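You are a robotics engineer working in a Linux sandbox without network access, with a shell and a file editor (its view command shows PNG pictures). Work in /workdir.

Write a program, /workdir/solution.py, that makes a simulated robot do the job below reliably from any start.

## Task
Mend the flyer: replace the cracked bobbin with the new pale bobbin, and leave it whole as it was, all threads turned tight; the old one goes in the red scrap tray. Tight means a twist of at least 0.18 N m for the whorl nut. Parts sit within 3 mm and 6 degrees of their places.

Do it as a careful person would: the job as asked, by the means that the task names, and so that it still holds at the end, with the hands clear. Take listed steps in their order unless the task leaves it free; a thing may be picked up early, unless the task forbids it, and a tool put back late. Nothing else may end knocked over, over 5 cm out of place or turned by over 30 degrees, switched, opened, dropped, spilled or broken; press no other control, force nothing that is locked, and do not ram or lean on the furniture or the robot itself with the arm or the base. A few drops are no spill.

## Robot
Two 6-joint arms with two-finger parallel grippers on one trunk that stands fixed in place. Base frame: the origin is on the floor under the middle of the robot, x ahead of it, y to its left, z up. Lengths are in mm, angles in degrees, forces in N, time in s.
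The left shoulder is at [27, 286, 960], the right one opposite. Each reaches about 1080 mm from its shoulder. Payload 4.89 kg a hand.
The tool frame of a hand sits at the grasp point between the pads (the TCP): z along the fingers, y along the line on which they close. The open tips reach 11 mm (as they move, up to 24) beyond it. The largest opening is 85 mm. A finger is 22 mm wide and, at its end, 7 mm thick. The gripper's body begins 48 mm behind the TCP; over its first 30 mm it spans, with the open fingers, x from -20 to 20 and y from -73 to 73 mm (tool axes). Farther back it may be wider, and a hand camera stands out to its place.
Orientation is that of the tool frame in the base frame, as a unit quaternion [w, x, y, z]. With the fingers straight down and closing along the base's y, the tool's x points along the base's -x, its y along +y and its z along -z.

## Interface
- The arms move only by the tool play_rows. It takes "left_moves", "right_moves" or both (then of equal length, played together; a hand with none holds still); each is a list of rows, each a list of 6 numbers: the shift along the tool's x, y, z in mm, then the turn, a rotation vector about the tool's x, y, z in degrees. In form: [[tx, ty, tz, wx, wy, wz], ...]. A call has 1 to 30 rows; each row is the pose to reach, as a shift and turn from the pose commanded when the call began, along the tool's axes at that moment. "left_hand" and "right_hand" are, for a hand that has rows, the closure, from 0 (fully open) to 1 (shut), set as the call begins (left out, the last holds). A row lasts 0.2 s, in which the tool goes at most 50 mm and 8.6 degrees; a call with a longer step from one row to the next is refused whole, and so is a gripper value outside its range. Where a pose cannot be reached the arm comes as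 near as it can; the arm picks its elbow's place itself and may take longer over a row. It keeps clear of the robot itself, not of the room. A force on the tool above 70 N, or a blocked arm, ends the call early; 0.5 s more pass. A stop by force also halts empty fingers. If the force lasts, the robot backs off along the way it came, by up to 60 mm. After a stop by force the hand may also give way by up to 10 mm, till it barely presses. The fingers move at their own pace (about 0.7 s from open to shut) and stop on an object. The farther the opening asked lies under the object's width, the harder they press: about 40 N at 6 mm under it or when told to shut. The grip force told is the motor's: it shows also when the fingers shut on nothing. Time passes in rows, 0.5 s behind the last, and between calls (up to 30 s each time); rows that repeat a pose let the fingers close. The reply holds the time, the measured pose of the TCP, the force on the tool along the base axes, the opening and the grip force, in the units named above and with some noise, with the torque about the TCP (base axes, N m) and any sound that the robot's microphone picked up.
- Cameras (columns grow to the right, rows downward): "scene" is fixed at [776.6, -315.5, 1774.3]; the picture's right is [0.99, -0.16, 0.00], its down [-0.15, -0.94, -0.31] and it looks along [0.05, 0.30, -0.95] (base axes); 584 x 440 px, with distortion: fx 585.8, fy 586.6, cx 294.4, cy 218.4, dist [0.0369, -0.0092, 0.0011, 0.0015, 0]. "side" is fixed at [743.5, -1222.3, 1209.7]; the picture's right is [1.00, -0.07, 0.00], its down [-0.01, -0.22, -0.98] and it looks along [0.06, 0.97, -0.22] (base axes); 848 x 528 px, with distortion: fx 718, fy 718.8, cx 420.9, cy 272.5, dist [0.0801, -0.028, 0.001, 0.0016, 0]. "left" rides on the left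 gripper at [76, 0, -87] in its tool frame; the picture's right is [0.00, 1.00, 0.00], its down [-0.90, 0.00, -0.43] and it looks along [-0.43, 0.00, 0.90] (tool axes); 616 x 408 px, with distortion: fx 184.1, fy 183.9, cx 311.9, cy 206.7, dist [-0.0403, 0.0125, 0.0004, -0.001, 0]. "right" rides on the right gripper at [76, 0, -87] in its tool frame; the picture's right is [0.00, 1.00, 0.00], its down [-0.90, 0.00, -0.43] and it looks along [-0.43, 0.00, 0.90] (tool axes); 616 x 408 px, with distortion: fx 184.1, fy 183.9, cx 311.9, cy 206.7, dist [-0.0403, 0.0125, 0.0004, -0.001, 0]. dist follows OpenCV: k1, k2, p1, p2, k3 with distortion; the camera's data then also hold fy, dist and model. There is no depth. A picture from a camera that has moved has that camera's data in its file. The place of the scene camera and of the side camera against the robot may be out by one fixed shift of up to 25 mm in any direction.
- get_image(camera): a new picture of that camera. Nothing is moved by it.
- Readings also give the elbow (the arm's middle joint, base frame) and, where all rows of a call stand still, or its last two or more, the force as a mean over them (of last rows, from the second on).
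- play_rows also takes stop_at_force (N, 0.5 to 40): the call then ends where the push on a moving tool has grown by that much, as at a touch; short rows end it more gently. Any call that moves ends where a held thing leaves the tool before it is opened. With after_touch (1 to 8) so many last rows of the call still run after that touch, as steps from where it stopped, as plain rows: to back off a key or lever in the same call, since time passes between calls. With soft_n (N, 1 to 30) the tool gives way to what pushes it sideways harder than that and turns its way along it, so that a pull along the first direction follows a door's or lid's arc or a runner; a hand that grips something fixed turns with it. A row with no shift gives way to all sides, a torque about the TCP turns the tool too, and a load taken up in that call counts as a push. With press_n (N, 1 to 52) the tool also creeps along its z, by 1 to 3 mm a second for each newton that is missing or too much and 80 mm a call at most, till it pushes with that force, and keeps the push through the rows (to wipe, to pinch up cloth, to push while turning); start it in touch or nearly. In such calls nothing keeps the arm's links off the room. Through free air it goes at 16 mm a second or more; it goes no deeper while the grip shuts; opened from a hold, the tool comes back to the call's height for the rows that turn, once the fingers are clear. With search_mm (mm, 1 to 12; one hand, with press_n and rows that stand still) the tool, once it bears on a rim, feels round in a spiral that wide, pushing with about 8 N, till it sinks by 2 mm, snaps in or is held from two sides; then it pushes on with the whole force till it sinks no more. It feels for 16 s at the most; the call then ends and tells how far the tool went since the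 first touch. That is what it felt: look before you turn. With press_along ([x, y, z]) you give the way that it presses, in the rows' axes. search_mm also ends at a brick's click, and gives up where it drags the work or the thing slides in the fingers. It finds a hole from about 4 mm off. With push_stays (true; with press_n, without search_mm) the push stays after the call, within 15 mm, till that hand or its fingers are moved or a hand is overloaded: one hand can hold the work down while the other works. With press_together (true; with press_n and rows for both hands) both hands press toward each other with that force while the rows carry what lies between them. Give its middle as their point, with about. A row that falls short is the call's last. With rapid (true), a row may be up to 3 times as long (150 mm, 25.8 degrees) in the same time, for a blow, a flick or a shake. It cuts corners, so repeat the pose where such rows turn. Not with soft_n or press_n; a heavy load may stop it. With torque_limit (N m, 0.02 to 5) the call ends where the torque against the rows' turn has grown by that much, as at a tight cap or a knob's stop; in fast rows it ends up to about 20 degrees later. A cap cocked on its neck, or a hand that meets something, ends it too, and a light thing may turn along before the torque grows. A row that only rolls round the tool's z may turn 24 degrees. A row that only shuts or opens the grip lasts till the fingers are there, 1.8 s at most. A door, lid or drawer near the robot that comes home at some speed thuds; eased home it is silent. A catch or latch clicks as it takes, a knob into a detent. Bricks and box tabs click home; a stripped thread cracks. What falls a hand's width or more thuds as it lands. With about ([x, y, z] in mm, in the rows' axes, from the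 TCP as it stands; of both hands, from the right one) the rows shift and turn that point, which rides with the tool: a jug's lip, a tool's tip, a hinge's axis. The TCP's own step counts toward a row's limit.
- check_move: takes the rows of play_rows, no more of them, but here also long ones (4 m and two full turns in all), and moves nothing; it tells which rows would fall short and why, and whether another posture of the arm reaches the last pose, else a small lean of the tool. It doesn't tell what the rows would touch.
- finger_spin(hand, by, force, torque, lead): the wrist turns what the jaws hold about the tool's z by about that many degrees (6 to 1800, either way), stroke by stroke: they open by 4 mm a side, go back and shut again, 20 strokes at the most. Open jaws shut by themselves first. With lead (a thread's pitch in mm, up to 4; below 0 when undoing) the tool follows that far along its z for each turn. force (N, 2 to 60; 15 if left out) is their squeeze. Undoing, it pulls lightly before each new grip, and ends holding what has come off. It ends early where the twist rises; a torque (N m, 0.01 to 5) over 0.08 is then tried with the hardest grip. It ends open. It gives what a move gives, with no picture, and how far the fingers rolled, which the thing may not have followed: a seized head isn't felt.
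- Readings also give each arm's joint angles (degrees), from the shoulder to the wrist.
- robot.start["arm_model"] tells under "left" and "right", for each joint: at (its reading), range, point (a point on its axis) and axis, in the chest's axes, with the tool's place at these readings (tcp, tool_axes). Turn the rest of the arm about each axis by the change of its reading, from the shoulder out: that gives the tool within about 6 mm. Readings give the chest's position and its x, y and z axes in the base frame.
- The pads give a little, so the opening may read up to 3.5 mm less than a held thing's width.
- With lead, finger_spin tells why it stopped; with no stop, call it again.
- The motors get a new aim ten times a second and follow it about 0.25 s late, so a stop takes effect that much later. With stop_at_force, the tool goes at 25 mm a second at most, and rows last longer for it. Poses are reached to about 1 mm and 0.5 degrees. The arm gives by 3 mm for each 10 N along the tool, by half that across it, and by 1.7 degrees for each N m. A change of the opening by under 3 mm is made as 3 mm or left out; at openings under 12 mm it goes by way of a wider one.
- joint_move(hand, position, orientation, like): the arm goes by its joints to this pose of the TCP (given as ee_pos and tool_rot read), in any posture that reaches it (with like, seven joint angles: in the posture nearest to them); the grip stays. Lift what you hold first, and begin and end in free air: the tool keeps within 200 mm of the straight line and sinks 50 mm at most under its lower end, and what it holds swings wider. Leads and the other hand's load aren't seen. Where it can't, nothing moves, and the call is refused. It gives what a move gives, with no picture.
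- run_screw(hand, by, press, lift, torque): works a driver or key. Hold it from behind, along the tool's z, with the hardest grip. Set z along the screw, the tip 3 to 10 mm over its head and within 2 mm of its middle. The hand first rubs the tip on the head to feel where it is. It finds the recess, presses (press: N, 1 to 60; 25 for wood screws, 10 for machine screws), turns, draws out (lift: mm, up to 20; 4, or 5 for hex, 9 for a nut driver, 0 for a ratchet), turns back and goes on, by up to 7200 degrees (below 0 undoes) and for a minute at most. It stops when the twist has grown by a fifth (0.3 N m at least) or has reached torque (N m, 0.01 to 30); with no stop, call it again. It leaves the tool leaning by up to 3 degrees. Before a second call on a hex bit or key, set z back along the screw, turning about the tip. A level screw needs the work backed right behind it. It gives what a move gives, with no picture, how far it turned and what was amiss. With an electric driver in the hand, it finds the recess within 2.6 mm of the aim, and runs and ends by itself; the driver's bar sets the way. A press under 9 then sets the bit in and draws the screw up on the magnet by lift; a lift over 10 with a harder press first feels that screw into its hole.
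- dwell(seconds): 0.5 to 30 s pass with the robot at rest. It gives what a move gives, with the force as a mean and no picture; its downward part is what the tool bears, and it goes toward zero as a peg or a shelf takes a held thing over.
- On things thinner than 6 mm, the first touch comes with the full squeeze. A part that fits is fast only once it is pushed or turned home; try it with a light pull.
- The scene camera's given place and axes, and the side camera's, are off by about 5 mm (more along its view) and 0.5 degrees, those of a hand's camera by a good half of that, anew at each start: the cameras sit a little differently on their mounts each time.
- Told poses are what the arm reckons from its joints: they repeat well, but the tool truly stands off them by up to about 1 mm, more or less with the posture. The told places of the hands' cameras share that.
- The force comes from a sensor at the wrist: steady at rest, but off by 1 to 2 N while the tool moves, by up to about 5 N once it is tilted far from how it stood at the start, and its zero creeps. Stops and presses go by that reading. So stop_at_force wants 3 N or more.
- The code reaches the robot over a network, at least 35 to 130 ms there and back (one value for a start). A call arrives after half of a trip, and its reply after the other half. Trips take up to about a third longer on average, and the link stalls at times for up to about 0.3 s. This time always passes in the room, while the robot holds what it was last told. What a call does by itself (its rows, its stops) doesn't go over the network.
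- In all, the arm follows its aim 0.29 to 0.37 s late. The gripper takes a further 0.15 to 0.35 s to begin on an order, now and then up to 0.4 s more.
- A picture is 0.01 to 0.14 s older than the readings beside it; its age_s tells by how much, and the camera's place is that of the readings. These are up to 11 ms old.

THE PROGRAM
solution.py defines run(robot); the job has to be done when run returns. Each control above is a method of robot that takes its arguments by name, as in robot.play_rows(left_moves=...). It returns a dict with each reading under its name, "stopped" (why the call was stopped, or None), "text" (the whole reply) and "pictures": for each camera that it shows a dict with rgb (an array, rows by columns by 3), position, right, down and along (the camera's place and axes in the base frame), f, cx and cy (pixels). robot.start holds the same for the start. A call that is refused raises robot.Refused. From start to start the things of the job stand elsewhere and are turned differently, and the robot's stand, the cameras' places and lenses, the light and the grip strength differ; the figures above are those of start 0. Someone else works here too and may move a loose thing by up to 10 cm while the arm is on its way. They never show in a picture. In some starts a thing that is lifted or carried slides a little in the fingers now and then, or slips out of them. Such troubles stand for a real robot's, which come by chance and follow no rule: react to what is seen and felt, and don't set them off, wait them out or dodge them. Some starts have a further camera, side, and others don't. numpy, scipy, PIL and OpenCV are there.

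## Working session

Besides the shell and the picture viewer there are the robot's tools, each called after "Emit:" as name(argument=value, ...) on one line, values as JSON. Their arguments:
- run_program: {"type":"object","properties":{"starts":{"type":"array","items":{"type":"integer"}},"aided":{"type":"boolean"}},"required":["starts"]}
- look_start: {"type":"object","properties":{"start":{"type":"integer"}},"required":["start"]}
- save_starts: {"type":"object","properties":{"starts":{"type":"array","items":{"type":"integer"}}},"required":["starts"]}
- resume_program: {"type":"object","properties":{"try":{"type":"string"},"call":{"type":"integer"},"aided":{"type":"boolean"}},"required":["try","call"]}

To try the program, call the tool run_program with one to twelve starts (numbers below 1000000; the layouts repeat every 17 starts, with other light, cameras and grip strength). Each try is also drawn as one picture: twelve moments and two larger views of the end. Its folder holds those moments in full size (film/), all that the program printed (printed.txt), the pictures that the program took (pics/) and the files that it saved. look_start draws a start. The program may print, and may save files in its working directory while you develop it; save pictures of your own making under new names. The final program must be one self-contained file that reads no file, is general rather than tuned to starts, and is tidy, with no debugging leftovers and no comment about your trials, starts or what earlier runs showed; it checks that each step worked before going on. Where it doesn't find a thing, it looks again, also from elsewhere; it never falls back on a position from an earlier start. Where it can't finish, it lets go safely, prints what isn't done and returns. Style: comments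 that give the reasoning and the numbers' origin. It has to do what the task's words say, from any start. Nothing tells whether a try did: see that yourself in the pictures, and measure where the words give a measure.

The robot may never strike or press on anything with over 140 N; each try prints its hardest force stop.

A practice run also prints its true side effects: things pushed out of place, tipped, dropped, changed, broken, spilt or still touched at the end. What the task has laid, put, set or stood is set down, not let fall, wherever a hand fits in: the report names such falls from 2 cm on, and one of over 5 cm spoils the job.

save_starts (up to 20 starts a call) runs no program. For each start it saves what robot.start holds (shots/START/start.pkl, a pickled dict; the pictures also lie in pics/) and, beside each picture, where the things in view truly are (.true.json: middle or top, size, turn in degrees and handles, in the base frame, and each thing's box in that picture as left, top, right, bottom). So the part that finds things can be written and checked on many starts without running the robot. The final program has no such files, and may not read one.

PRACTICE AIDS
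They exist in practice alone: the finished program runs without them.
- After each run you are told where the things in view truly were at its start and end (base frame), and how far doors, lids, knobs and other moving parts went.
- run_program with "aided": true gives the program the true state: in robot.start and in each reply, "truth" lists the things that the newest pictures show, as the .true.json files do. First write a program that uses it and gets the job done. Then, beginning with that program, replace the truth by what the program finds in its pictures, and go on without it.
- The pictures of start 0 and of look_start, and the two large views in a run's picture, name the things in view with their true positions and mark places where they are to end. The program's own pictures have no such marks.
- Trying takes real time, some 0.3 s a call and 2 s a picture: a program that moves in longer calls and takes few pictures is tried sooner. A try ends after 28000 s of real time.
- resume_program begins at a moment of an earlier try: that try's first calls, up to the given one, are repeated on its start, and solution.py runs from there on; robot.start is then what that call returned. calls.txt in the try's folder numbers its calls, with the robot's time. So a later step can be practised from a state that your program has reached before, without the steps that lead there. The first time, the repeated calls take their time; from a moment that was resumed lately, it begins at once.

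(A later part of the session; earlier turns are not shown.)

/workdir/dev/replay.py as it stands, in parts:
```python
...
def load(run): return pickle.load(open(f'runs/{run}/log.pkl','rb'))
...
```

```bash
cd /workdir && sed -n '1,400p' runs/019_start108/out.txt | grep -n 'unscrew\|Setback\|STUCK\|FORCED' | grep -v 'grip_nut\|release' | tail -60 | cut -c1-170 | sed 's/   \. //; s/, /,/g'
```

```text
66:66 t119.8 r push<thread_holds<unscrew n2 p[822.2,-106.2,941.9] F[0.3,0.1,-2.8] M0.02 gap25.5/45.3 j-164.5 
67:67 t120.9 r push<thread_holds<unscrew n2 p[822.3,-106.2,941.9] F[0.0,0.1,-5.6] M0.02 gap25.5/44.7 j-164.5 
68:68 t122.0 r push<thread_holds<unscrew n2 p[822.2,-106.2,941.9] F[-0.1,-0.2,0.0] M0.02 gap25.5/44.5 j-164.5 
73:73 t137.5 r <genexpr><twist<unscrew n30 p[821.7,-105.5,944.0] F[0.5,2.0,-0.1] M-0.02 gap25.5/44.5 j-102.5 
74:74 t139.7 r <genexpr><twist<unscrew n7 p[821.4,-106.0,944.1] F[-0.2,3.5,0.5] M-0.03 gap25.2/44.4 j-165.0 
75:75 t140.8 r push<thread_holds<unscrew n2 p[821.4,-106.2,944.0] F[0.0,3.7,0.0] M-0.01 gap25.2/45.0 j-165.0 
76:76 t141.9 r push<thread_holds<unscrew n2 p[821.4,-106.2,944.1] F[-0.6,3.2,-3.9] M0.03 gap25.2/44.9 j-164.9 
77:77 t143.1 r push<thread_holds<unscrew n2 p[821.5,-106.2,944.0] F[0.2,1.2,0.2] M0.03 gap25.2/44.9 j-164.8 
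82:82 t157.4 r <genexpr><twist<unscrew n30 p[822.1,-106.1,943.6] F[0.1,-0.2,-0.6] M-0.02 gap25.2/44.5 j-102.7 
83:83 t159.5 r <genexpr><twist<unscrew n7 p[822.4,-106.1,943.6] F[0.5,-0.1,-0.2] M-0.02 gap25.2/44.5 j-164.8 
84:84 t160.6 r push<thread_holds<unscrew n2 p[822.4,-106.5,944.4] F[0.7,0.1,-1.1] M-0.02 gap25.2/44.6 j-164.7 
85:85 t161.7 r push<thread_holds<unscrew n2 p[822.5,-106.1,945.6] F[0.3,0.0,-1.1] M-0.03 gap25.2/45.1 j-164.7 
86:86 t162.8 r push<thread_holds<unscrew n2 p[822.4,-106.3,946.3] F[0.4,0.5,-0.8] M-0.02 gap25.2/44.5 j-164.7 
87:87 t163.9 r push<thread_holds<unscrew n2 p[822.5,-106.3,947.9] F[0.3,0.0,-0.8] M-0.02 gap25.2/45.1 j-164.7 
88:[23-87 t163.9] unscrew[] -> None 
91:FORCED DROP whorl nut [ 822. -106.  985.]
93:Setback: the whorl nut is not in the fingers.
112:107 t219.4 r push<thread_holds<unscrew n2 p[822.2,-105.9,943.7] F[-0.7,2.1,-0.4] M-0.01 gap25.2/44.7 j164.8 
113:108 t220.5 r push<thread_holds<unscrew n2 p[822.2,-105.9,943.8] F[0.1,0.5,-3.1] M0.0 gap25.2/44.9 j164.8 
114:109 t221.6 r push<thread_holds<unscrew n2 p[822.2,-105.9,943.7] F[-0.3,2.3,-0.1] M-0.01 gap25.2/44.4 j164.8 
119:114 t227.0 r <genexpr><twist<unscrew n30 p[821.3,-106.7,944.1] F[0.6,-0.5,-0.1] M0.0 gap26.1/45.0 j160.3 stopped in row 3 (right hand): the torque grew by th
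120:115 t228.1 r push<thread_holds<unscrew n2 p[821.3,-106.7,944.1] F[0.8,-0.5,-2.6] M0.0 gap26.1/44.1 j160.4 
121:116 t229.2 r push<thread_holds<unscrew n2 p[821.3,-106.7,944.1] F[0.4,-0.4,-5.6] M0.0 gap26.1/45.0 j160.4 
122:117 t230.3 r push<thread_holds<unscrew n2 p[821.3,-106.7,944.1] F[0.2,-0.7,0.1] M0.0 gap26.1/45.0 j160.4 
127:122 t236.4 r <genexpr><twist<unscrew n30 p[822.3,-106.1,943.9] F[0.3,0.2,0.0] M0.01 gap26.4/45.0 j158.8 stopped in row 3 (right hand): the torque grew by the
128:123 t237.5 r push<thread_holds<unscrew n2 p[822.3,-106.1,943.9] F[0.4,0.3,-2.4] M0.01 gap26.4/45.2 j158.9 
129:124 t238.6 r push<thread_holds<unscrew n2 p[822.3,-106.1,943.9] F[-0.3,0.6,-5.3] M-0.02 gap26.4/44.8 j158.9 
130:125 t239.7 r push<thread_holds<unscrew n2 p[822.2,-106.0,943.9] F[-0.2,0.2,0.0] M-0.05 gap26.4/45.0 j159.0 
135:130 t245.3 r <genexpr><twist<unscrew n30 p[822.3,-106.1,943.9] F[0.3,-0.3,-0.3] M0.03 gap26.1/44.5 j159.8 stopped in row 3 (right hand): the torque grew by t
136:131 t246.4 r push<thread_holds<unscrew n2 p[822.3,-106.2,943.9] F[0.3,-0.4,-2.8] M0.02 gap26.1/44.6 j159.9 
137:132 t247.5 r push<thread_holds<unscrew n2 p[822.3,-106.2,943.9] F[0.2,-0.3,-0.2] M0.01 gap26.1/45.1 j159.9 
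142:137 t253.1 r <genexpr><twist<unscrew n30 p[822.4,-106.4,943.9] F[0.6,-0.5,-0.5] M0.03 gap25.5/45.1 j158.9 stopped in row 3 (right hand): the torque grew by t
143:138 t254.2 r push<thread_holds<unscrew n2 p[822.4,-106.4,943.9] F[0.3,-0.5,-3.0] M-0.01 gap25.5/44.6 j158.9 
144:139 t255.3 r push<thread_holds<unscrew n2 p[822.4,-106.4,943.9] F[0.1,-0.4,-5.9] M-0.04 gap25.5/44.5 j159.0 
145:140 t256.4 r push<thread_holds<unscrew n2 p[822.4,-106.4,943.9] F[-0.2,-0.5,-0.6] M-0.03 gap25.5/45.8 j159.0 
150:145 t262.9 r <genexpr><twist<unscrew n30 p[822.4,-106.3,944.0] F[0.1,-0.5,-0.7] M0.01 gap26.1/45.0 j152.4 stopped in row 4 (right hand): the torque grew by t
151:146 t263.9 r push<thread_holds<unscrew n2 p[822.4,-106.3,944.0] F[-0.1,-0.2,-3.3] M0.01 gap26.1/44.5 j152.5 
152:147 t265.1 r push<thread_holds<unscrew n2 p[822.4,-106.3,944.0] F[-0.2,-0.3,-0.7] M0.0 gap26.1/45.1 j152.5 
157:152 t270.9 r <genexpr><twist<unscrew n30 p[822.4,-106.3,944.1] F[0.0,0.5,-0.5] M0.02 gap26.4/44.9 j152.0 stopped in row 4 (right hand): the torque grew by th
158:153 t272.0 r push<thread_holds<unscrew n2 p[822.4,-106.3,944.1] F[0.2,0.5,-2.9] M0.02 gap26.4/44.5 j152.1 
159:154 t273.2 r push<thread_holds<unscrew n2 p[822.4,-106.3,944.1] F[0.0,0.6,-0.4] M0.0 gap26.4/44.8 j152.1 
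164:159 t279.4 r <genexpr><twist<unscrew n30 p[822.4,-106.3,944.2] F[0.4,-0.7,-0.8] M0.0 gap26.1/44.7 j152.6 stopped in row 3 (right hand): the torque grew by th
165:160 t280.5 r push<thread_holds<unscrew n2 p[822.4,-106.3,944.2] F[0.5,-0.8,-3.0] M0.0 gap26.1/45.0 j152.7 
166:161 t281.6 r push<thread_holds<unscrew n2 p[822.4,-106.3,944.2] F[0.5,-0.7,-0.7] M-0.02 gap26.1/45.0 j152.7 
171:166 t287.4 r <genexpr><twist<unscrew n30 p[822.3,-106.4,943.9] F[0.4,-0.3,-0.2] M0.03 gap26.1/44.5 j151.7 stopped in row 4 (right hand): the torque grew by t
172:167 t288.5 r push<thread_holds<unscrew n2 p[822.3,-106.4,943.9] F[0.5,-0.3,-2.8] M0.02 gap26.1/44.8 j151.8 
173:168 t289.6 r push<thread_holds<unscrew n2 p[822.3,-106.4,943.9] F[-0.2,-0.1,-5.7] M0.0 gap26.1/45.0 j151.9 
174:169 t290.7 r push<thread_holds<unscrew n2 p[822.3,-106.3,943.9] F[-0.7,0.0,-0.4] M-0.01 gap26.1/44.6 j151.9 
179:174 t296.3 r <genexpr><twist<unscrew n30 p[822.3,-106.4,943.9] F[0.3,-0.4,-0.4] M0.02 gap26.4/44.6 j151.7 stopped in row 4 (right hand): the torque grew by t
180:175 t297.4 r push<thread_holds<unscrew n2 p[822.3,-106.4,943.9] F[0.4,-0.3,-2.9] M0.02 gap26.4/44.8 j151.8 
181:176 t298.5 r push<thread_holds<unscrew n2 p[822.3,-106.4,943.9] F[0.4,-0.3,-0.4] M0.02 gap26.4/45.2 j151.8 
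186:181 t304.3 r <genexpr><twist<unscrew n30 p[822.3,-106.4,943.9] F[0.5,0.1,-0.1] M0.01 gap26.1/44.7 j152.6 stopped in row 3 (right hand): the torque grew by th
187:182 t305.4 r push<thread_holds<unscrew n2 p[822.3,-106.4,943.9] F[0.6,0.1,-2.5] M0.01 gap26.1/45.2 j152.7 
188:183 t306.5 r push<thread_holds<unscrew n2 p[822.3,-106.4,943.9] F[0.2,0.0,-5.6] M-0.01 gap26.1/44.6 j152.7 
189:184 t307.6 r push<thread_holds<unscrew n2 p[822.3,-106.4,943.9] F[-0.3,0.2,-0.2] M-0.01 gap26.1/45.0 j152.8 
194:189 t314.0 r <genexpr><twist<unscrew n30 p[822.2,-106.4,943.9] F[0.6,-0.1,-0.2] M0.0 gap26.1/44.7 j152.1 stopped in row 4 (right hand): the torque grew by th
195:190 t315.1 r push<thread_holds<unscrew n2 p[822.2,-106.4,943.9] F[0.4,0.1,-2.5] M0.0 gap26.1/44.8 j152.2 
196:191 t316.2 r push<thread_holds<unscrew n2 p[822.2,-106.4,943.9] F[0.1,0.2,-5.8] M-0.03 gap26.1/44.4 j152.3 
197:192 t317.3 r push<thread_holds<unscrew n2 p[822.2,-106.4,943.9] F[-0.4,0.0,-0.3] M-0.04 gap26.1/44.8 j152.4 
199:STUCK the whorl nut does not come off
```

```bash
cd /workdir && sed -n '89,119p' runs/019_start108/out.txt | cut -c1-190 | sed 's/   \. //; s/, /,/g'; sed -n '100,110p' runs/019_start108/calls.txt | cut -c1-150
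```

```text
[18-87 t163.9] pick[right,whorl nut,Hold([ 0.   0.  19.6],[ 0.  0. -1.],25.2,8)] -> True truth [823.0,-106.0,928.0] 0 held Hold([-0.3  0.4 19.4],[-0.   -0.01 -1.  ],25.2,8.0) at [ 822.1 -1
88 t165.0 r move<feel<lift_off n2 p[822.3,-106.3,956.5] F[0.4,-0.1,-1.3] M-0.01 gap25.2/44.5 j-164.7 
FORCED DROP whorl nut [ 822. -106.  985.]
89 t166.6 r move<travel<set_down n4 p[822.4,-106.0,984.9] F[-0.2,-0.4,-0.5] M-0.02 gap33.3/0.1 j-164.7 
Setback: the whorl nut is not in the fingers.
90 t168.1 r move<travel<look_around n4 p[822.7,-107.0,985.7] F[-0.1,0.4,-0.6] M-0.03 gap85.2/0.2 j-135.0 
91 t169.0 r move<travel<look_around n1 p[822.1,-105.8,954.9] F[0.0,-0.4,0.2] M-0.01 gap85.2/0.0 j-134.9 
93 t170.6 r <genexpr><twist<look_around n4 p[822.4,-105.9,954.4] F[-0.1,-0.3,0.7] M-0.01 gap85.2/0.0 j-45.1 
95 t172.2 r <genexpr><twist<look_around n4 p[822.3,-105.8,954.8] F[0.1,-0.2,-0.1] M0.01 gap85.2/0.1 j44.9 
97 t173.8 r <genexpr><twist<look_around n4 p[822.3,-105.7,955.0] F[-0.1,0.8,-0.6] M-0.02 gap85.2/0.0 j134.9 
[98-98 t173.8] track[Box([ 822.5 -105.8  776.1],144.6)] -> True 
[98-98 t173.8] find[whorl nut,[],[ 822.28 -106.34  776.1 ]] -> Pose([ 822.4 -105.8  924.1],[0. 0. 1.]) truth [823.0,-106.0,924.0] 0
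[89-98 t173.8] locate[whorl nut] -> None truth [823.0,-106.0,924.0] 0
[98-98 t173.8] free_spot[whorl nut,[right]] -> [660.54 -12.31 748.1 ] truth [823.0,-106.0,924.0] 0
[98-98 t173.8] plan[whorl nut,1,[right],60] -> [right,Hold([ 0.   0.  19.6],[ 0.  0. -1.],25.2,8),Pose([660.5 -12.3 765.1],[0. 0. 1.])] truth [823.0,-106.0,924.0] 0
99 t204.1 r move<travel<pick n1 p[822.2,-106.0,984.4] F[0.4,0.3,-0.2] M-0.02 gap85.2/0.1 j134.8 
100 t208.8 r move<travel<pick n20 p[822.2,-105.4,984.9] F[0.1,-0.1,-0.1] M-0.03 gap41.1/0.0 j-31.9 
[101-101 t208.8] track[Box([ 822.  -106.5  776.1],144.5)] -> True 
102 t209.9 r move<pick<fetch n1 p[822.6,-106.5,989.4] F[0.3,0.0,-0.2] M-0.03 gap41.1/0.1 j-31.9 
103 t213.0 r move<feel<pick n12 p[821.7,-106.7,943.5] F[0.5,0.1,-0.4] M0.01 gap41.1/0.1 j-31.9 
104 t215.5 r <genexpr><twist<grip_nut n9 p[821.4,-106.8,944.0] F[0.2,-0.6,0.2] M-0.01 gap41.1/0.0 j164.3 
105 t216.4 r move<feel<grip_nut n1 p[822.5,-106.6,942.5] F[-0.4,0.1,-0.2] M-0.01 gap41.1/0.0 j164.8 
106 t218.3 r grip<grip_nut<unscrew n1 p[822.2,-105.9,943.7] F[-0.7,2.1,-0.5] M-0.01 gap25.2/45.1 j164.8 
107 t219.4 r push<thread_holds<unscrew n2 p[822.2,-105.9,943.7] F[-0.7,2.1,-0.4] M-0.01 gap25.2/44.7 j164.8 
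108 t220.5 r push<thread_holds<unscrew n2 p[822.2,-105.9,943.8] F[0.1,0.5,-3.1] M0.0 gap25.2/44.9 j164.8 
109 t221.6 r push<thread_holds<unscrew n2 p[822.2,-105.9,943.7] F[-0.3,2.3,-0.1] M-0.01 gap25.2/44.4 j164.8 
110 t222.9 r release<unscrew<pick n1 p[822.5,-106.2,943.0] F[0.6,-0.2,-0.3] M0.01 gap41.1/0.0 j164.8 
111 t223.8 r <genexpr><twist<grip_nut n1 p[822.5,-106.2,943.0] F[0.5,0.0,-0.5] M0.0 gap41.1/0.1 j164.8 
112 t224.7 r move<feel<grip_nut n1 p[821.4,-106.7,944.0] F[-0.1,-0.3,-0.6] M-0.01 gap41.1/0.0 j164.2 
113 t226.0 r grip<grip_nut<unscrew n1 p[821.3,-106.7,944.1] F[0.1,-0.2,-0.4] M-0.01 gap25.2/45.1 j164.2 
114 t227.0 r <genexpr><twist<unscrew n30 p[821.3,-106.7,944.1] F[0.6,-0.5,-0.1] M0.0 gap26.1/45.0 j160.3 stopped in row 3 (right hand): the torque grew by the amount
100 208.8 s play_rows
101 208.9 s get_image
102 209.9 s play_rows
103 213.0 s play_rows
104 215.5 s play_rows
105 216.4 s play_rows
106 218.3 s play_rows
107 219.4 s play_rows
108 220.5 s play_rows
109 221.6 s play_rows
110 222.9 s play_rows
```

```bash
cd /workdir && grep -v '^   \.' runs/019_start104/out.txt | awk '/FORCED DROP pale/{f=1} f' | head -40 | cut -c1-230 | sed 's/  */ /g'
```

```text
FORCED DROP pale bobbin [ 631. 168. 1031.]
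NOTE 262 move<travel<slide_on heard: thud
Setback: the pale bobbin is not in the fingers.
[271-271 t503.5] track[Box([576.5 29.9 776.5],87.4)] -> True 
[271-271 t503.5] find[pale bobbin,[],[ 630.9 168. 1030.5]] -> Pose([634. 180.6 793.9],[ 0.01 -0.01 1. ]) truth [634.0, 181.0, 794.0] 1
[262-271 t503.5] locate[pale bobbin] -> None truth [634.0, 181.0, 794.0] 1
[271-271 t503.5] plan[pale bobbin,1,[left],30] -> [left,Hold([ 0. 0. 44.2],[ 0. 0. -1.],56,8),Pose([576.5 29.9 844.5],[0. 0. 1.])] truth [634.0, 181.0, 794.0] 1
[274-275 t521.8] watch_part[left,pale bobbin] -> True truth [634.0, 181.0, 794.0] 1
[271-280 t529.8] pick[left,pale bobbin,Hold([ 0. 0. 44.2],[ 0. 0. -1.],56,8)] -> True truth [633.0, 181.0, 839.0] 1 held Hold([-0. 0. 43.8],[ 0. -0. -1.],56,8.0) at [633.7 180.5 839.3]
[283-283 t533.7] track[Box([578.8 32.6 776.5],87.1)] -> True 
[284-285 t534.8] follow_slide[left] -> [-0.12 0.54 1. ] truth [579.0, 34.0, 972.0] 1 held Hold([ 0.5 0. 43.7],[ 0.01 -0. -1. ],56,8.0) at [578.9 34. 971.9]
[286-286 t534.8] track[Box([578.8 32.8 776.5],87.0)] -> True 
Setback: the pale bobbin does not go onto the spindle.
[397-397 t659.6] free_spot[pale bobbin,[left,right]] -> [598.59 189.19 748.5 ] truth [581.0, 31.0, 851.0] 1
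[406-407 t677.5] watch_part[left,pale bobbin] -> True truth [600.0, 187.0, 795.0] 1
[397-407 t677.5] set_down[left,Pose([598.6 189.2 798.5],[0. 0. 1.])] -> None 
[418-418 t691.2] find[pale bobbin,[],[601.71 185.31 788.5 ]] -> Pose([599.9 187. 794.3],[ 0.01 -0.01 1. ]) truth [600.0, 187.0, 795.0] 1
[407-418 t691.2] locate[pale bobbin] -> None truth [600.0, 187.0, 795.0] 1
[418-418 t691.2] plan[pale bobbin,1,[left],30] -> [left,Hold([ 0. 0. 44.2],[ 0. 0. -1.],56,8),Pose([578.8 32.8 844.5],[0. 0. 1.])] truth [600.0, 187.0, 795.0] 1
[421-422 t712.3] watch_part[left,pale bobbin] -> True truth [600.0, 187.0, 795.0] 1
[418-427 t720.4] pick[left,pale bobbin,Hold([ 0. 0. 44.2],[ 0. 0. -1.],56,8)] -> True truth [600.0, 187.0, 839.0] 1 held Hold([-0.4 -0.1 44.1],[ 0.01 -0. -1. ],56,8.0) at [600.1 187. 838.9]
[430-430 t724.4] track[Box([580.7 30.2 776.5],82.1)] -> True 
[431-432 t725.5] follow_slide[left] -> [-0.12 0.55 1. ] truth [582.0, 31.0, 973.0] 0 held Hold([-0.4 -0.1 44.1],[ 0.01 -0. -1. ],56,8.0) at [581.2 29.8 972.5]
[433-433 t725.5] track[Box([580.7 30.6 776.5],82.2)] -> True 
[427-546 t852.8] slide_on[left,96] -> None 
[557-557 t865.8] track[Box([582.3 30.4 776.5],75.5)] -> True 
Setback: the pale bobbin is not down in its place.
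[568-568 t882.4] track[Box([582.5 30.5 776.5],75.5)] -> True 
[568-568 t882.4] find[pale bobbin,[],[582.34 30.38 776.5 ]] -> Pose([583. 29.3 848.5],[0. 0. 1.]) truth [583.0, 30.0, 849.0] 1
[558-568 t882.4] locate[pale bobbin] -> None truth [583.0, 30.0, 849.0] 1
[568-568 t882.4] plan[pale bobbin,1,[left],30] -> [left,Hold([ 0. 0. 44.2],[ 0. 0. -1.],56,8),Pose([582.5 30.5 844.5],[0. 0. 1.])] truth [583.0, 30.0, 849.0] 1
[571-571 t899.0] track[Box([582.3 30.4 776.5],75.8)] -> True 
[568-574 t905.5] pick[left,pale bobbin,Hold([ 0. 0. 44.2],[ 0. 0. -1.],56,8)] -> True truth [582.0, 30.0, 849.0] 1 held Hold([ 0.7 -0.4 44.6],[-0. -0. -1.],56,8.0) at [582.3 30.4 848.5]
[579-579 t913.9] track[Box([582.2 30. 776.5],75.6)] -> True 
[580-581 t915.0] follow_slide[left] -> [0.17 0.52 1. ] truth [582.0, 29.0, 973.0] 1 held Hold([-0.4 -0.4 44.1],[-0.01 -0. -1. ],56,8.0) at [582. 28.5 972.7]
[582-582 t915.0] track[Box([582.2 30.1 776.5],75.8)] -> True 
Setback: the pale bobbin does not go onto the spindle.
[692-692 t1038.5] free_spot[pale bobbin,[left,right]] -> [613.59 189.19 748.5 ] truth [585.0, 29.0, 850.0] 1
[701-702 t1056.7] watch_part[left,pale bobbin] -> True truth [613.0, 189.0, 794.0] 1
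[692-702 t1056.7] set_down[left,Pose([613.6 189.2 798.5],[0. 0. 1.])] -> None 
```

View /workdir/runs/019_start104/film.png

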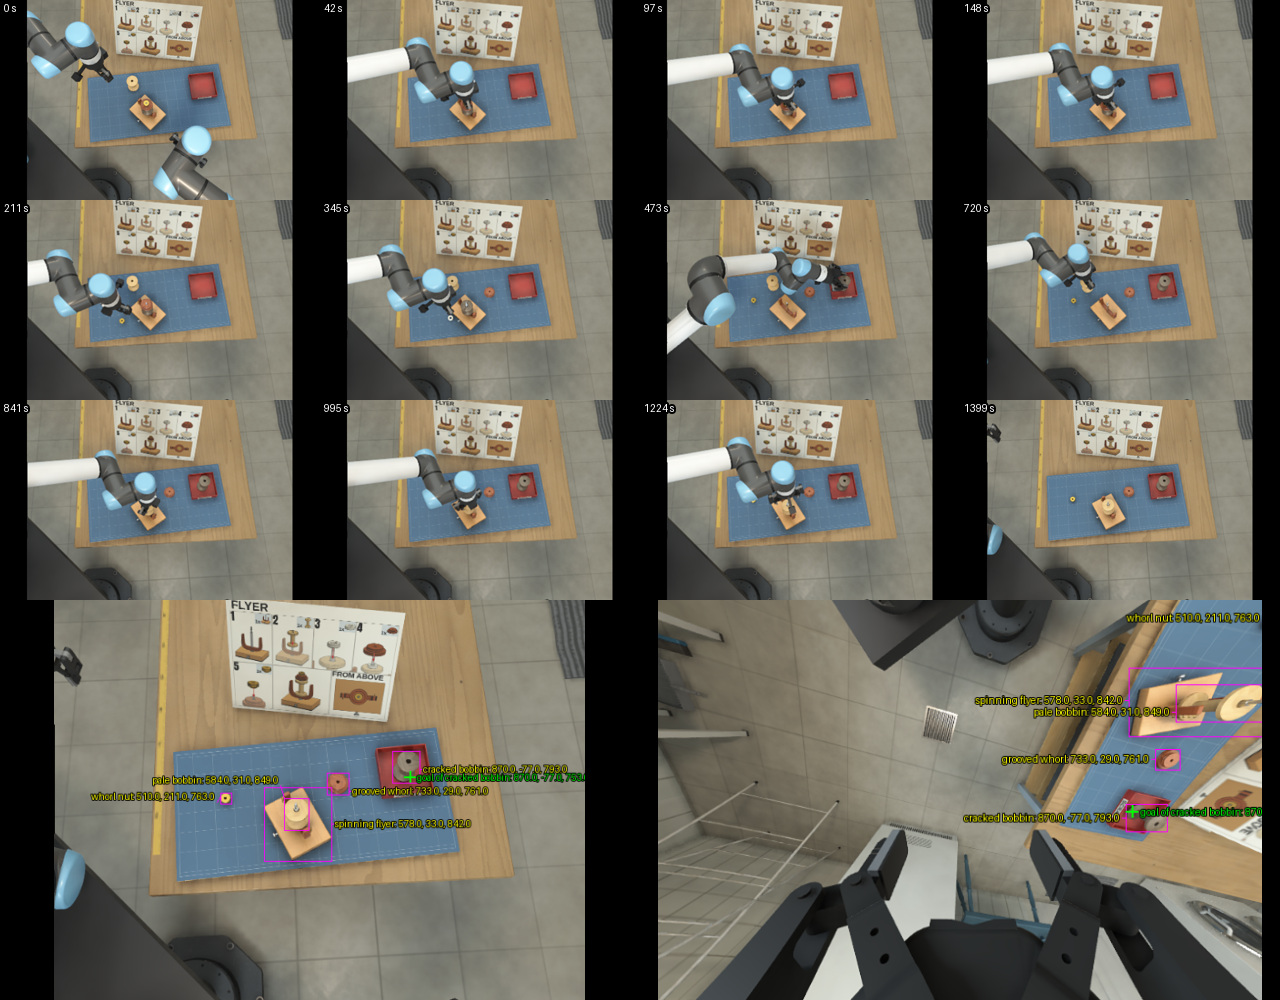

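```bash
cd /workdir && awk '/FORCED DROP nylon/{f=1} /FORCED DROP crack/{f=0} f' runs/019_start104/out.txt | grep -v 'look_around' | head -42 | cut -c1-210 | sed 's/   \. //; s/, /,/g; s/  */ /g'
```

```text
FORCED DROP nylon spacer [473. 100. 986.]
170 t318.3 l move<travel<set_down n4 p[472.5,99.7,985.7] F[0.7,-0.2,-0.3] M0.01 gap34.3/0.1 j-7.4 heard: thud
NOTE 170 move<travel<set_down heard: thud
Setback: the nylon spacer is not in the fingers.
[179-179 t328.3] track[Box([578.4 32.5 776.5],87.2)] -> True 
[179-179 t328.3] find[nylon spacer,[],[472.5 99.7 985.7]] -> Pose([501. 79.4 752.5],[0. 0. 1.]) truth [501.0,80.0,752.0] 0
[179-179 t328.3] find[nylon spacer,[],[500.96 79.41 752.5 ]] -> Pose([501. 79.4 752.5],[0. 0. 1.]) truth [501.0,80.0,752.0] 0
[170-179 t328.3] locate[nylon spacer] -> None truth [501.0,80.0,752.0] 0
[179-179 t328.3] free_spot[nylon spacer,[left]] -> [403.59 144.19 748.5 ] truth [501.0,80.0,752.0] 0
[179-179 t328.3] plan[nylon spacer,1,[left],60] -> [left,Hold([ 0. 0. 22.1],[ 0. 0. -1.],25.8,8),Pose([403.6 144.2 762.5],[0. 0. 1.])] truth [501.0,80.0,752.0] 0
180 t340.6 l move<travel<pick n1 p[472.1,99.9,985.5] F[0.2,-0.3,-0.7] M-0.02 gap84.7/0.0 j-135.2 
181 t345.0 l move<travel<pick n18 p[500.9,79.4,985.2] F[-0.3,-0.4,-0.5] M0.01 gap42.0/0.1 j8.7 
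182 t346.5 l move<travel<pick n4 p[501.0,79.9,819.4] F[-0.1,-0.5,0.0] M0.01 gap42.0/0.0 j8.6 
[182-183 t346.5] watch_part[left,nylon spacer] -> True truth [501.0,80.0,752.0] 0
184 t347.8 l move<pick<fetch n1 p[501.1,79.9,819.5] F[0.1,-0.4,0.2] M0.01 gap42.0/0.0 j8.6 
185 t351.0 l move<feel<pick n12 p[500.8,78.8,775.0] F[0.3,-0.3,0.2] M0.02 gap42.0/0.1 j8.9 
186 t352.5 l grip<pick<fetch n1 p[500.8,78.8,775.0] F[0.4,-0.5,0.3] M0.01 gap25.7/32.8 j8.9 
188 t353.9 l move<back_off<pick n3 p[500.5,79.1,819.9] F[0.7,0.1,-0.7] M-0.01 gap25.7/33.0 j8.9 
[179-188 t353.9] pick[left,nylon spacer,Hold([ 0. 0. 22.1],[ 0. 0. -1.],25.8,8)] -> True truth [500.0,79.0,797.0] 1 held Hold([ 0.1 -0. 22.5],[-0. 0.01 -1. ],25.8,8.0) at [500.4 79.3 797.4]
189 t355.6 l move<travel<set_down n4 p[499.7,79.7,986.4] F[0.4,-0.7,-0.8] M-0.02 gap25.7/32.8 j8.9 
190 t356.9 l move<travel<set_down n3 p[403.8,143.8,983.8] F[0.1,-0.5,0.1] M-0.01 gap25.7/32.4 j6.3 
191 t358.4 l move<travel<set_down n4 p[403.5,142.9,831.2] F[0.1,0.1,0.2] M0.0 gap25.2/32.8 j6.3 
192 t361.7 l move<feel<set_down n13 p[403.5,144.0,780.7] F[0.4,-0.2,0.2] M0.03 gap25.2/32.8 j6.2 
193 t363.4 l move<feel<set_down n18 p[403.6,144.1,774.6] F[0.1,0.1,-0.2] M0.03 gap25.2/33.0 j6.2 stopped in row 5 (left hand): the force on the tool changed 
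194 t364.9 l release<set_down<take_off n1 p[403.6,144.1,774.6] F[0.2,0.3,-0.2] M0.02 gap41.3/0.1 j6.2 
195 t366.5 l move<back_off<set_down n4 p[403.3,144.1,819.4] F[0.3,-0.1,-0.8] M-0.02 gap41.3/0.0 j6.2 
[195-196 t366.5] watch_part[left,nylon spacer] -> True truth [403.0,144.0,752.0] 0
[188-196 t366.5] set_down[left,Pose([403.6 144.2 762.5],[0. 0. 1.])] -> None 
197 t368.4 l move<travel<look_from n4 p[403.4,143.6,985.8] F[0.1,-0.1,-0.4] M-0.01 gap41.3/0.0 j6.2 
198 t371.1 l move<travel<look_from n10 p[805.4,-14.2,984.6] F[0.7,0.3,-0.5] M0.0 gap85.2/0.0 j0.3 
[199-199 t371.1] track[Box([871.7 -78.6 778.5],138.6)] -> True 
[199-199 t371.1] plan[cracked bobbin,1,[left,right],60] -> [left,Hold([12.1 0. 42.1],[-0.34 0. -0.94],56,8),Pose([871.7 -78.6 802.5],[0. 0. 1.])] truth [578.0,34.0,844.0] 0
200 t375.8 l move<travel<pick n9 p[578.4,52.0,984.3] F[1.6,-0.6,0.9] M-0.08 gap72.5/0.1 j-73.7 
[201-201 t375.8] track[Box([579.5 32.8 776.5],87.2)] -> True 
202 t377.1 l move<pick<fetch n2 p[579.9,51.0,930.8] F[0.9,-1.3,0.7] M-0.04 gap72.5/0.0 j-73.2 
203 t380.3 l move<feel<pick n12 p[580.1,35.5,887.5] F[1.1,-0.9,0.6] M-0.03 gap72.5/0.1 j-71.7 
204 t382.5 l grip<pick<fetch n1 p[578.7,35.6,887.8] F[-0.8,-2.2,0.8] M-0.08 gap53.3/32.6 j-71.7 
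[199-204 t382.5] pick[left,cracked bobbin,Hold([12.1 0. 42.1],[-0.34 0. -0.94],56,8)] -> True truth [579.0,34.0,844.0] 0 held Hold([12.3 1. 41.6],[-0.35 -0. -0.94],56,8.0) at [579.5 32.8 844.5]
205 t387.2 l move<feel<lift_off n20 p[578.9,35.3,984.3] F[0.8,-1.2,-0.6] M-0.06 gap53.3/32.6 j-71.7 
206 t389.1 l move<feel<lift_off n6 p[579.0,35.5,1014.2] F[1.1,-0.9,-0.6] M-0.08 gap53.3/32.7 j-71.7 
207 t390.1 l move<travel<set_down n1 p[578.7,35.3,1030.4] F[1.1,-0.9,-0.3] M-0.06 gap53.3/32.8 j-71.7 
```

```bash
cd /workdir && awk '/FORCED DROP whorl nut . 455/{f=1} f' runs/019_start106/out.txt | grep -v 'twist<look_around' | head -64 | cut -c1-230 | sed 's/   \. //; s/, /,/g; s/  */ /g'
```

```text
FORCED DROP whorl nut [ 455. -443. 985.]
560 t1047.5 r move<travel<slide_on n4 p[455.1,-443.2,985.6] F[-0.3,0.7,0.6] M0.01 gap34.0/0.1 j-4.5 heard: thud
NOTE 560 move<travel<slide_on heard: thud
Setback: the whorl nut is not in the fingers.
561 t1051.4 r move<travel<look_around n16 p[464.8,-480.1,986.0] F[-0.5,0.5,0.3] M0.01 gap85.1/0.1 j-134.8 
562 t1052.3 r move<travel<look_around n1 p[464.3,-480.9,954.4] F[-0.8,0.5,0.8] M0.02 gap85.1/0.1 j-134.8 
[569-569 t1056.9] track[Box([ 464.2 -480.4 776.2],50.0)] -> True 
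[569-569 t1056.9] find[whorl nut,[],[ 464.32 -480.27 776.2 ]] -> None truth [468.0,-434.0,785.0] 180
570 t1073.4 r move<travel<park n1 p[463.8,-480.7,984.9] F[-0.7,0.4,-0.1] M0.0 gap85.1/0.1 j135.1 
571 t1077.3 r move<travel<park n16 p[420.4,-470.4,1179.6] F[0.0,0.1,0.4] M0.0 gap85.1/0.2 j-0.3 
[572-572 t1077.3] news[whorl nut] -> [[ 429.63 -462.6 785.2 ],[ 445.63 -570.6 755.2 ],[ 761.63 -740.6 747.2 ],[ 961.63 -574.6 747.2 ],[ 501.63 -274.6 755.2 ],[ 901.63 -538.6 747.2 ],[ 463.63 -290.6 755.2 ],[ 471.63 -
573 t1081.7 r move<travel<look_around n17 p[430.2,-461.8,985.4] F[-0.1,0.3,0.5] M0.01 gap85.1/0.0 j-134.7 
574 t1082.5 r move<travel<look_around n1 p[429.5,-462.8,955.5] F[-0.7,0.3,0.9] M0.01 gap85.1/0.2 j-135.3 
[581-581 t1087.1] track[Box([ 464.2 -480.4 776.2],50.0)] -> True 
[581-581 t1087.1] find[whorl nut,[],[ 429.63 -462.6 785.2 ]] -> Pose([ 469. -434. 776.4],[-0.43 0.13 0.89]) truth [468.0,-434.0,785.0] 180
[581-581 t1087.1] find[whorl nut,[],[ 469.03 -433.98 776.45]] -> Pose([ 467.4 -434.1 785.2],[0. 0. 1.]) truth [468.0,-434.0,785.0] 180
[560-581 t1087.1] locate[whorl nut] -> None truth [468.0,-434.0,785.0] 180
[581-581 t1087.1] plan[whorl nut,1,[right],30] -> [right,Hold([-2.3 0. 23.5],[-0.34 0. -0.94],25.2,4),Pose([ 464.2 -480.4 918.2],[0. 0. 1.])] truth [468.0,-434.0,785.0] 180
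582 t1115.3 r move<travel<pick n1 p[429.6,-462.9,985.4] F[0.1,0.2,-0.2] M0.0 gap85.1/0.0 j134.9 
583 t1118.7 r move<travel<pick n13 p[453.9,-411.7,985.5] F[-0.8,1.0,0.9] M-0.01 gap33.2/0.0 j49.2 
584 t1120.1 r move<travel<pick n4 p[454.7,-411.9,848.8] F[-1.1,1.6,1.1] M-0.01 gap33.2/0.0 j49.4 
[584-585 t1120.1] watch_part[right,whorl nut] -> False truth [468.0,-434.0,785.0] 180
[581-585 t1120.1] pick[right,whorl nut,Hold([-2.3 0. 23.5],[-0.34 0. -0.94],25.2,4)] -> False truth [468.0,-434.0,785.0] 180
[585-585 t1120.1] free_spot[whorl nut,[right,left]] -> [ 392.63 -249.6 748.2 ] truth [468.0,-434.0,785.0] 180
[585-585 t1120.1] plan[whorl nut,1,[right,left]] -> None truth [468.0,-434.0,785.0] 180
[585-585 t1120.1] plan[whorl nut,32,[right,left]] -> None truth [468.0,-434.0,785.0] 180
586 t1151.7 r move<travel<drag_clear n4 p[455.2,-412.1,984.9] F[-0.5,1.4,0.1] M-0.05 gap33.2/0.0 j49.2 
587 t1153.3 r move<travel<drag_clear n2 p[467.9,-416.3,984.9] F[-1.0,0.9,0.4] M0.02 gap0.0/30.7 j61.5 
588 t1154.6 r move<travel<drag_clear n3 p[467.3,-415.7,858.8] F[-0.1,1.4,1.5] M0.0 gap0.0/30.9 j62.1 
589 t1159.2 r move<feel<drag_clear n20 p[468.1,-426.9,820.5] F[-0.6,1.2,1.1] M0.03 gap0.0/30.7 j60.5 
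590 t1160.7 r move<feel<drag_clear n6 p[468.2,-428.3,817.0] F[-0.5,1.6,1.0] M0.02 gap0.0/31.0 j60.2 stopped in row 5 (right hand): the force on the tool changed
591 t1163.8 r drag_clear<rearrange<fetch n12 p[443.7,-402.6,807.4] F[0.0,0.7,0.4] M-0.01 gap0.0/31.0 j63.5 
592 t1165.2 r move<back_off<drag_clear n4 p[443.1,-391.0,850.3] F[0.0,0.7,0.5] M-0.03 gap0.0/31.0 j65.3 
[585-592 t1165.2] drag_clear[whorl nut] -> None truth [467.0,-434.0,785.0] 180
593 t1166.5 r move<travel<look_around n3 p[442.8,-391.2,985.3] F[-0.4,1.2,0.1] M0.0 gap0.0/30.8 j65.2 
594 t1171.2 r move<travel<look_around n20 p[463.6,-471.9,985.4] F[-0.7,0.6,1.1] M0.01 gap85.1/0.1 j-116.7 
595 t1172.2 r move<travel<look_around n2 p[465.0,-479.9,985.8] F[-0.8,0.6,0.2] M0.0 gap85.1/0.1 j-134.8 
596 t1173.1 r move<travel<look_around n1 p[464.6,-480.6,955.5] F[-0.2,0.6,0.6] M0.02 gap85.1/0.0 j-135.3 
[603-603 t1177.8] track[Box([ 464.3 -480.1 776.2],50.0)] -> True 
[603-603 t1177.8] find[whorl nut,[],[ 464.17 -480.36 776.2 ]] -> None truth [467.0,-434.0,785.0] 180
604 t1194.3 r move<travel<park n1 p[464.1,-480.4,985.0] F[-0.4,0.4,0.4] M-0.02 gap85.1/0.2 j134.8 
605 t1198.1 r move<travel<park n16 p[421.3,-470.1,1179.9] F[-0.8,0.5,0.3] M0.0 gap85.1/0.0 j-0.2 
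[606-606 t1198.1] news[whorl nut] -> [[ 431.63 -490.6 785.2 ],[ 483.63 -282.6 755.2 ],[ 761.63 -738.6 747.2 ],[ 813.63 -768.6 747.2 ],[ 723.63 -716.6 747.2 ],[ 471.63 -322.6 755.2 ],[ 967.63 -574.6 747.2 ],[ 689.63 -
607 t1202.2 r move<travel<look_around n16 p[430.9,-490.5,984.9] F[-1.1,0.7,1.0] M0.01 gap85.1/0.1 j-135.0 
608 t1203.1 r move<travel<look_around n1 p[431.8,-490.4,956.0] F[-0.7,-0.1,1.1] M0.02 gap85.1/0.1 j-134.8 
[615-615 t1207.7] track[Box([ 464. -480.7 776.2],50.2)] -> True 
[615-615 t1207.7] find[whorl nut,[],[ 431.63 -490.6 785.2 ]] -> None truth [467.0,-434.0,785.0] 180
616 t1223.5 r move<travel<look_around n1 p[431.8,-490.2,985.7] F[-0.5,0.3,0.4] M0.0 gap85.1/0.1 j135.2 
617 t1228.3 r move<travel<look_around n20 p[459.9,-377.5,985.7] F[-0.7,-0.3,0.5] M0.01 gap85.1/0.1 j-10.7 
618 t1232.3 r move<travel<look_around n17 p[484.1,-282.7,985.6] F[-0.8,0.7,0.0] M0.02 gap85.1/0.0 j-135.0 
619 t1233.6 r move<travel<look_around n3 p[483.9,-282.0,871.6] F[-0.4,0.8,1.0] M0.01 gap85.1/0.1 j-135.1 
[626-626 t1238.2] find[whorl nut,[],[ 483.63 -282.6 755.2 ]] -> None truth [467.0,-434.0,785.0] 180
627 t1245.7 r move<travel<look_around n3 p[483.7,-282.2,985.6] F[-0.4,0.6,0.2] M0.0 gap85.1/0.0 j134.9 
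628 t1250.4 r move<travel<look_around n20 p[663.6,-576.8,986.0] F[-1.1,0.7,0.2] M0.01 gap85.1/0.0 j-39.1 
629 t1253.3 r move<travel<look_around n11 p[762.2,-739.1,986.1] F[-1.7,0.3,1.6] M-0.02 gap85.1/0.1 j-135.2 
630 t1254.1 r move<travel<look_around n1 p[760.7,-738.3,955.7] F[-2.2,0.4,3.3] M0.01 gap85.7/0.2 j-135.2 
[637-637 t1258.9] find[whorl nut,[],[ 761.63 -738.6 747.2 ]] -> None truth [467.0,-434.0,785.0] 180
638 t1266.0 r move<travel<look_around n1 p[761.0,-738.3,984.5] F[-0.8,0.4,-0.2] M0.0 gap85.1/0.0 j135.0 
639 t1270.7 r move<travel<look_around n20 p[793.2,-757.3,986.1] F[-1.5,0.2,0.6] M0.0 gap85.1/0.1 j-28.4 
640 t1273.9 r move<travel<look_around n13 p[814.0,-769.0,986.8] F[-1.5,0.4,0.2] M0.01 gap85.1/0.1 j-135.1 
641 t1274.8 r move<travel<look_around n1 p[816.0,-767.9,965.2] F[5.6,0.7,17.8] M-0.11 gap86.5/2.7 j-134.9 
Setback: the right arm fell short of [ 814. -769. 955.].
642 t1276.2 r move<back_off<free_hands n4 p[813.2,-768.9,999.1] F[-1.2,0.6,-0.2] M-0.01 gap85.1/0.2 j-134.8 
Setback: the right arm fell short of [ 815. -768. 1010.].
```

```bash
cd /workdir && cat > dev/tl.py <<'EOF'
import sys,pickle
L=pickle.load(open(f'runs/{sys.argv[1]}/log.pkl','rb'))
for name in sys.argv[2:]:
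    last=None; out=[]
    for e in L:
        t=[v for k,v in e['truth'].items() if name in k]
        if t:
            s=(tuple(int(x) for x in t[0].get('centre',t[0].get('top'))),int(t[0]['yaw']),t[0].get('tilt'))
            if s!=last: out.append(f"{e['n']}:{s}".replace(' ','')); last=s
    print(name,*out[:25])
EOF
python3 dev/tl.py 019_start104 spacer board; python3 dev/tl.py 019_start106 leaflet; f() { cut -c1-${1:-200} | sed 's/   \. //; s/, /,/g; s/  */ /g'; }; grep -n -B22 -m1 'in the way of the nylon' runs/019_start107/out.txt | grep -v twist.look | f; echo; grep -B3 'in the way of the nylon' runs/019_start107/out.txt | tail -12| f
```

```text
spacer 3:((578,34,888),-92,0) 93:((578,34,888),-93,0) 173:((501,80,752),-114,0) 187:((500,79,753),-115,1) 196:((403,144,752),-128,0) 241:((404,146,749),-127,0) 250:((404,146,744),-127,0) 407:((403,144,744),-124,0) 551:((403,144,744),-122,0) 702:((403,144,744),-119,0) 780:((403,145,744),-119,0)
board 3:((658,41,744),-41,0) 250:((658,41,749),-41,1) 407:((657,40,749),-41,1) 551:((656,40,749),-41,1) 702:((656,41,749),-41,1) 780:((657,42,749),-41,1)
leaflet 3:((745,-546,873),-86,0) 631:((765,-553,873),-82,0) 633:((766,-553,873),-81,0) 648:((765,-554,873),-82,0) 650:((770,-556,873),-81,0) 652:((793,-564,873),-75,0)
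451-[430-430 t758.0] track[Box([842. 163.5 776.1],132.9)] -> True 
452-[430-430 t758.0] find[nylon spacer,[],[830.61 121.3 782.1 ]] -> Pose([826. 118.2 791. ],[-0.11 0.99 0. ]) truth [827.0,119.0,790.0] 90
453-[408-430 t758.0] locate[nylon spacer] -> None truth [827.0,119.0,790.0] 90
454-[430-430 t758.0] free_spot[nylon spacer,[left,right]] -> [764.61 33.3 748.1 ] truth [827.0,119.0,790.0] 90
455-[430-430 t758.0] plan[nylon spacer,1,[left,right]] -> None truth [827.0,119.0,790.0] 90
456-[430-430 t758.0] plan[nylon spacer,1,[left,right]] -> [left,Hold([-0.4 0. 21.9],[ 0.87 0. -0.5 ],25.8,8),Pose([764.6 33.3 762.1],[0. 0. 1.])] truth [827.0,119.0,790.0] 90
457-431 t777.3 l move<travel<pick n1 p[830.6,122.2,985.1] F[-0.2,1.1,2.1] M-0.01 gap85.3/0.2 j-134.8 
458-432 t782.0 l move<travel<pick n20 p[819.4,96.3,984.6] F[-0.5,1.5,1.9] M-0.08 gap42.0/0.1 j38.3 
459-433 t784.6 l move<travel<pick n10 p[814.4,82.4,985.0] F[-1.3,1.9,1.8] M-0.2 gap42.0/0.0 j124.9 
460-434 t786.1 l move<travel<pick n4 p[814.1,84.0,846.9] F[-2.0,2.0,1.5] M-0.24 gap42.0/0.1 j125.0 
461-[434-435 t786.1] watch_part[left,nylon spacer] -> True truth [827.0,119.0,790.0] 90
462-436 t787.3 l move<pick<rearrange n1 p[814.0,84.0,847.2] F[-1.5,1.9,1.3] M-0.2 gap42.0/0.1 j122.4 
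463-437 t790.4 l move<feel<pick n12 p[824.0,107.0,808.5] F[-1.2,1.5,1.7] M-0.17 gap42.0/0.0 j120.4 
464-438 t792.2 l grip<pick<rearrange n1 p[824.0,107.0,808.6] F[-1.4,1.8,1.5] M-0.19 gap24.8/34.6 j120.4 
465-440 t793.6 l move<back_off<pick n3 p[815.2,83.8,846.3] F[-1.9,2.4,0.9] M-0.26 gap24.8/34.3 j122.4 
466-[430-440 t793.6] pick[left,nylon spacer,Hold([-0.4 0. 21.9],[ 0.87 0. -0.5 ],25.8,8)] -> True truth [819.0,95.0,828.0] 90 held Hold([-1.6 -0. 22. ],[ 0.81 0.22 -0.54],25.8,8.0) at [819.1 
467-[440-440 t793.6] free_spot[nylon spacer,[left,right]] -> [764.61 33.3 748.1 ] truth [819.0,95.0,828.0] 90
468-441 t795.3 l move<travel<set_down n4 p[814.9,83.4,984.4] F[-1.7,2.4,1.3] M-0.23 gap24.8/34.4 j122.5 
469-442 t800.0 l move<travel<set_down n20 p[746.9,8.4,985.3] F[-2.1,4.0,0.3] M-0.53 gap24.8/34.6 j-36.3 
470-443 t801.6 l move<travel<set_down n5 p[730.1,-10.7,984.9] F[-1.5,4.2,0.2] M-0.53 gap24.8/35.3 j-75.4 
471-444 t803.3 l move<travel<set_down n5 p[730.2,-10.0,799.9] F[-2.4,3.3,0.5] M-0.54 gap24.8/34.6 j-76.2 
472-445 t806.6 l move<feel<set_down n12 p[752.1,18.0,773.5] F[-1.5,4.2,2.5] M-0.53 gap24.8/34.9 j-81.0 stopped in row 12 (left hand): the force on the tool changed
473:Setback: something is in the way of the nylon spacer.

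453 t823.0 l move<feel<set_down n12 p[564.4,119.0,785.0] F[-3.0,4.1,0.8] M-0.49 gap24.8/34.7 j-31.3 stopped in row 9 (left hand): the force on the tool changed 
Setback: something is in the way of the nylon spacer.
--
455 t825.8 l move<travel<set_down n1 p[561.0,127.8,985.1] F[-3.5,2.9,0.4] M-0.53 gap24.8/34.7 j-31.4 
456 t827.4 l move<travel<set_down n5 p[560.3,129.9,798.7] F[-4.1,3.0,1.5] M-0.59 gap24.8/34.7 j-31.5 
457 t830.7 l move<feel<set_down n12 p[566.3,163.8,773.2] F[-3.5,3.5,2.1] M-0.58 gap24.8/34.8 j-35.5 stopped in row 12 (left hand): the force on the tool changed
Setback: something is in the way of the nylon spacer.
--
460 t840.2 l move<travel<set_down n10 p[593.8,297.5,984.9] F[-2.0,3.7,2.9] M0.37 gap24.8/34.8 j58.0 
461 t841.9 l move<travel<set_down n5 p[592.2,298.5,798.7] F[-2.3,3.8,3.1] M0.41 gap24.8/35.0 j57.9 
462 t845.2 l move<feel<set_down n12 p[588.2,262.7,773.4] F[-2.3,4.4,3.3] M0.36 gap24.8/34.9 j61.9 stopped in row 12 (left hand): the force on the tool changed
Setback: something is in the way of the nylon spacer.
```

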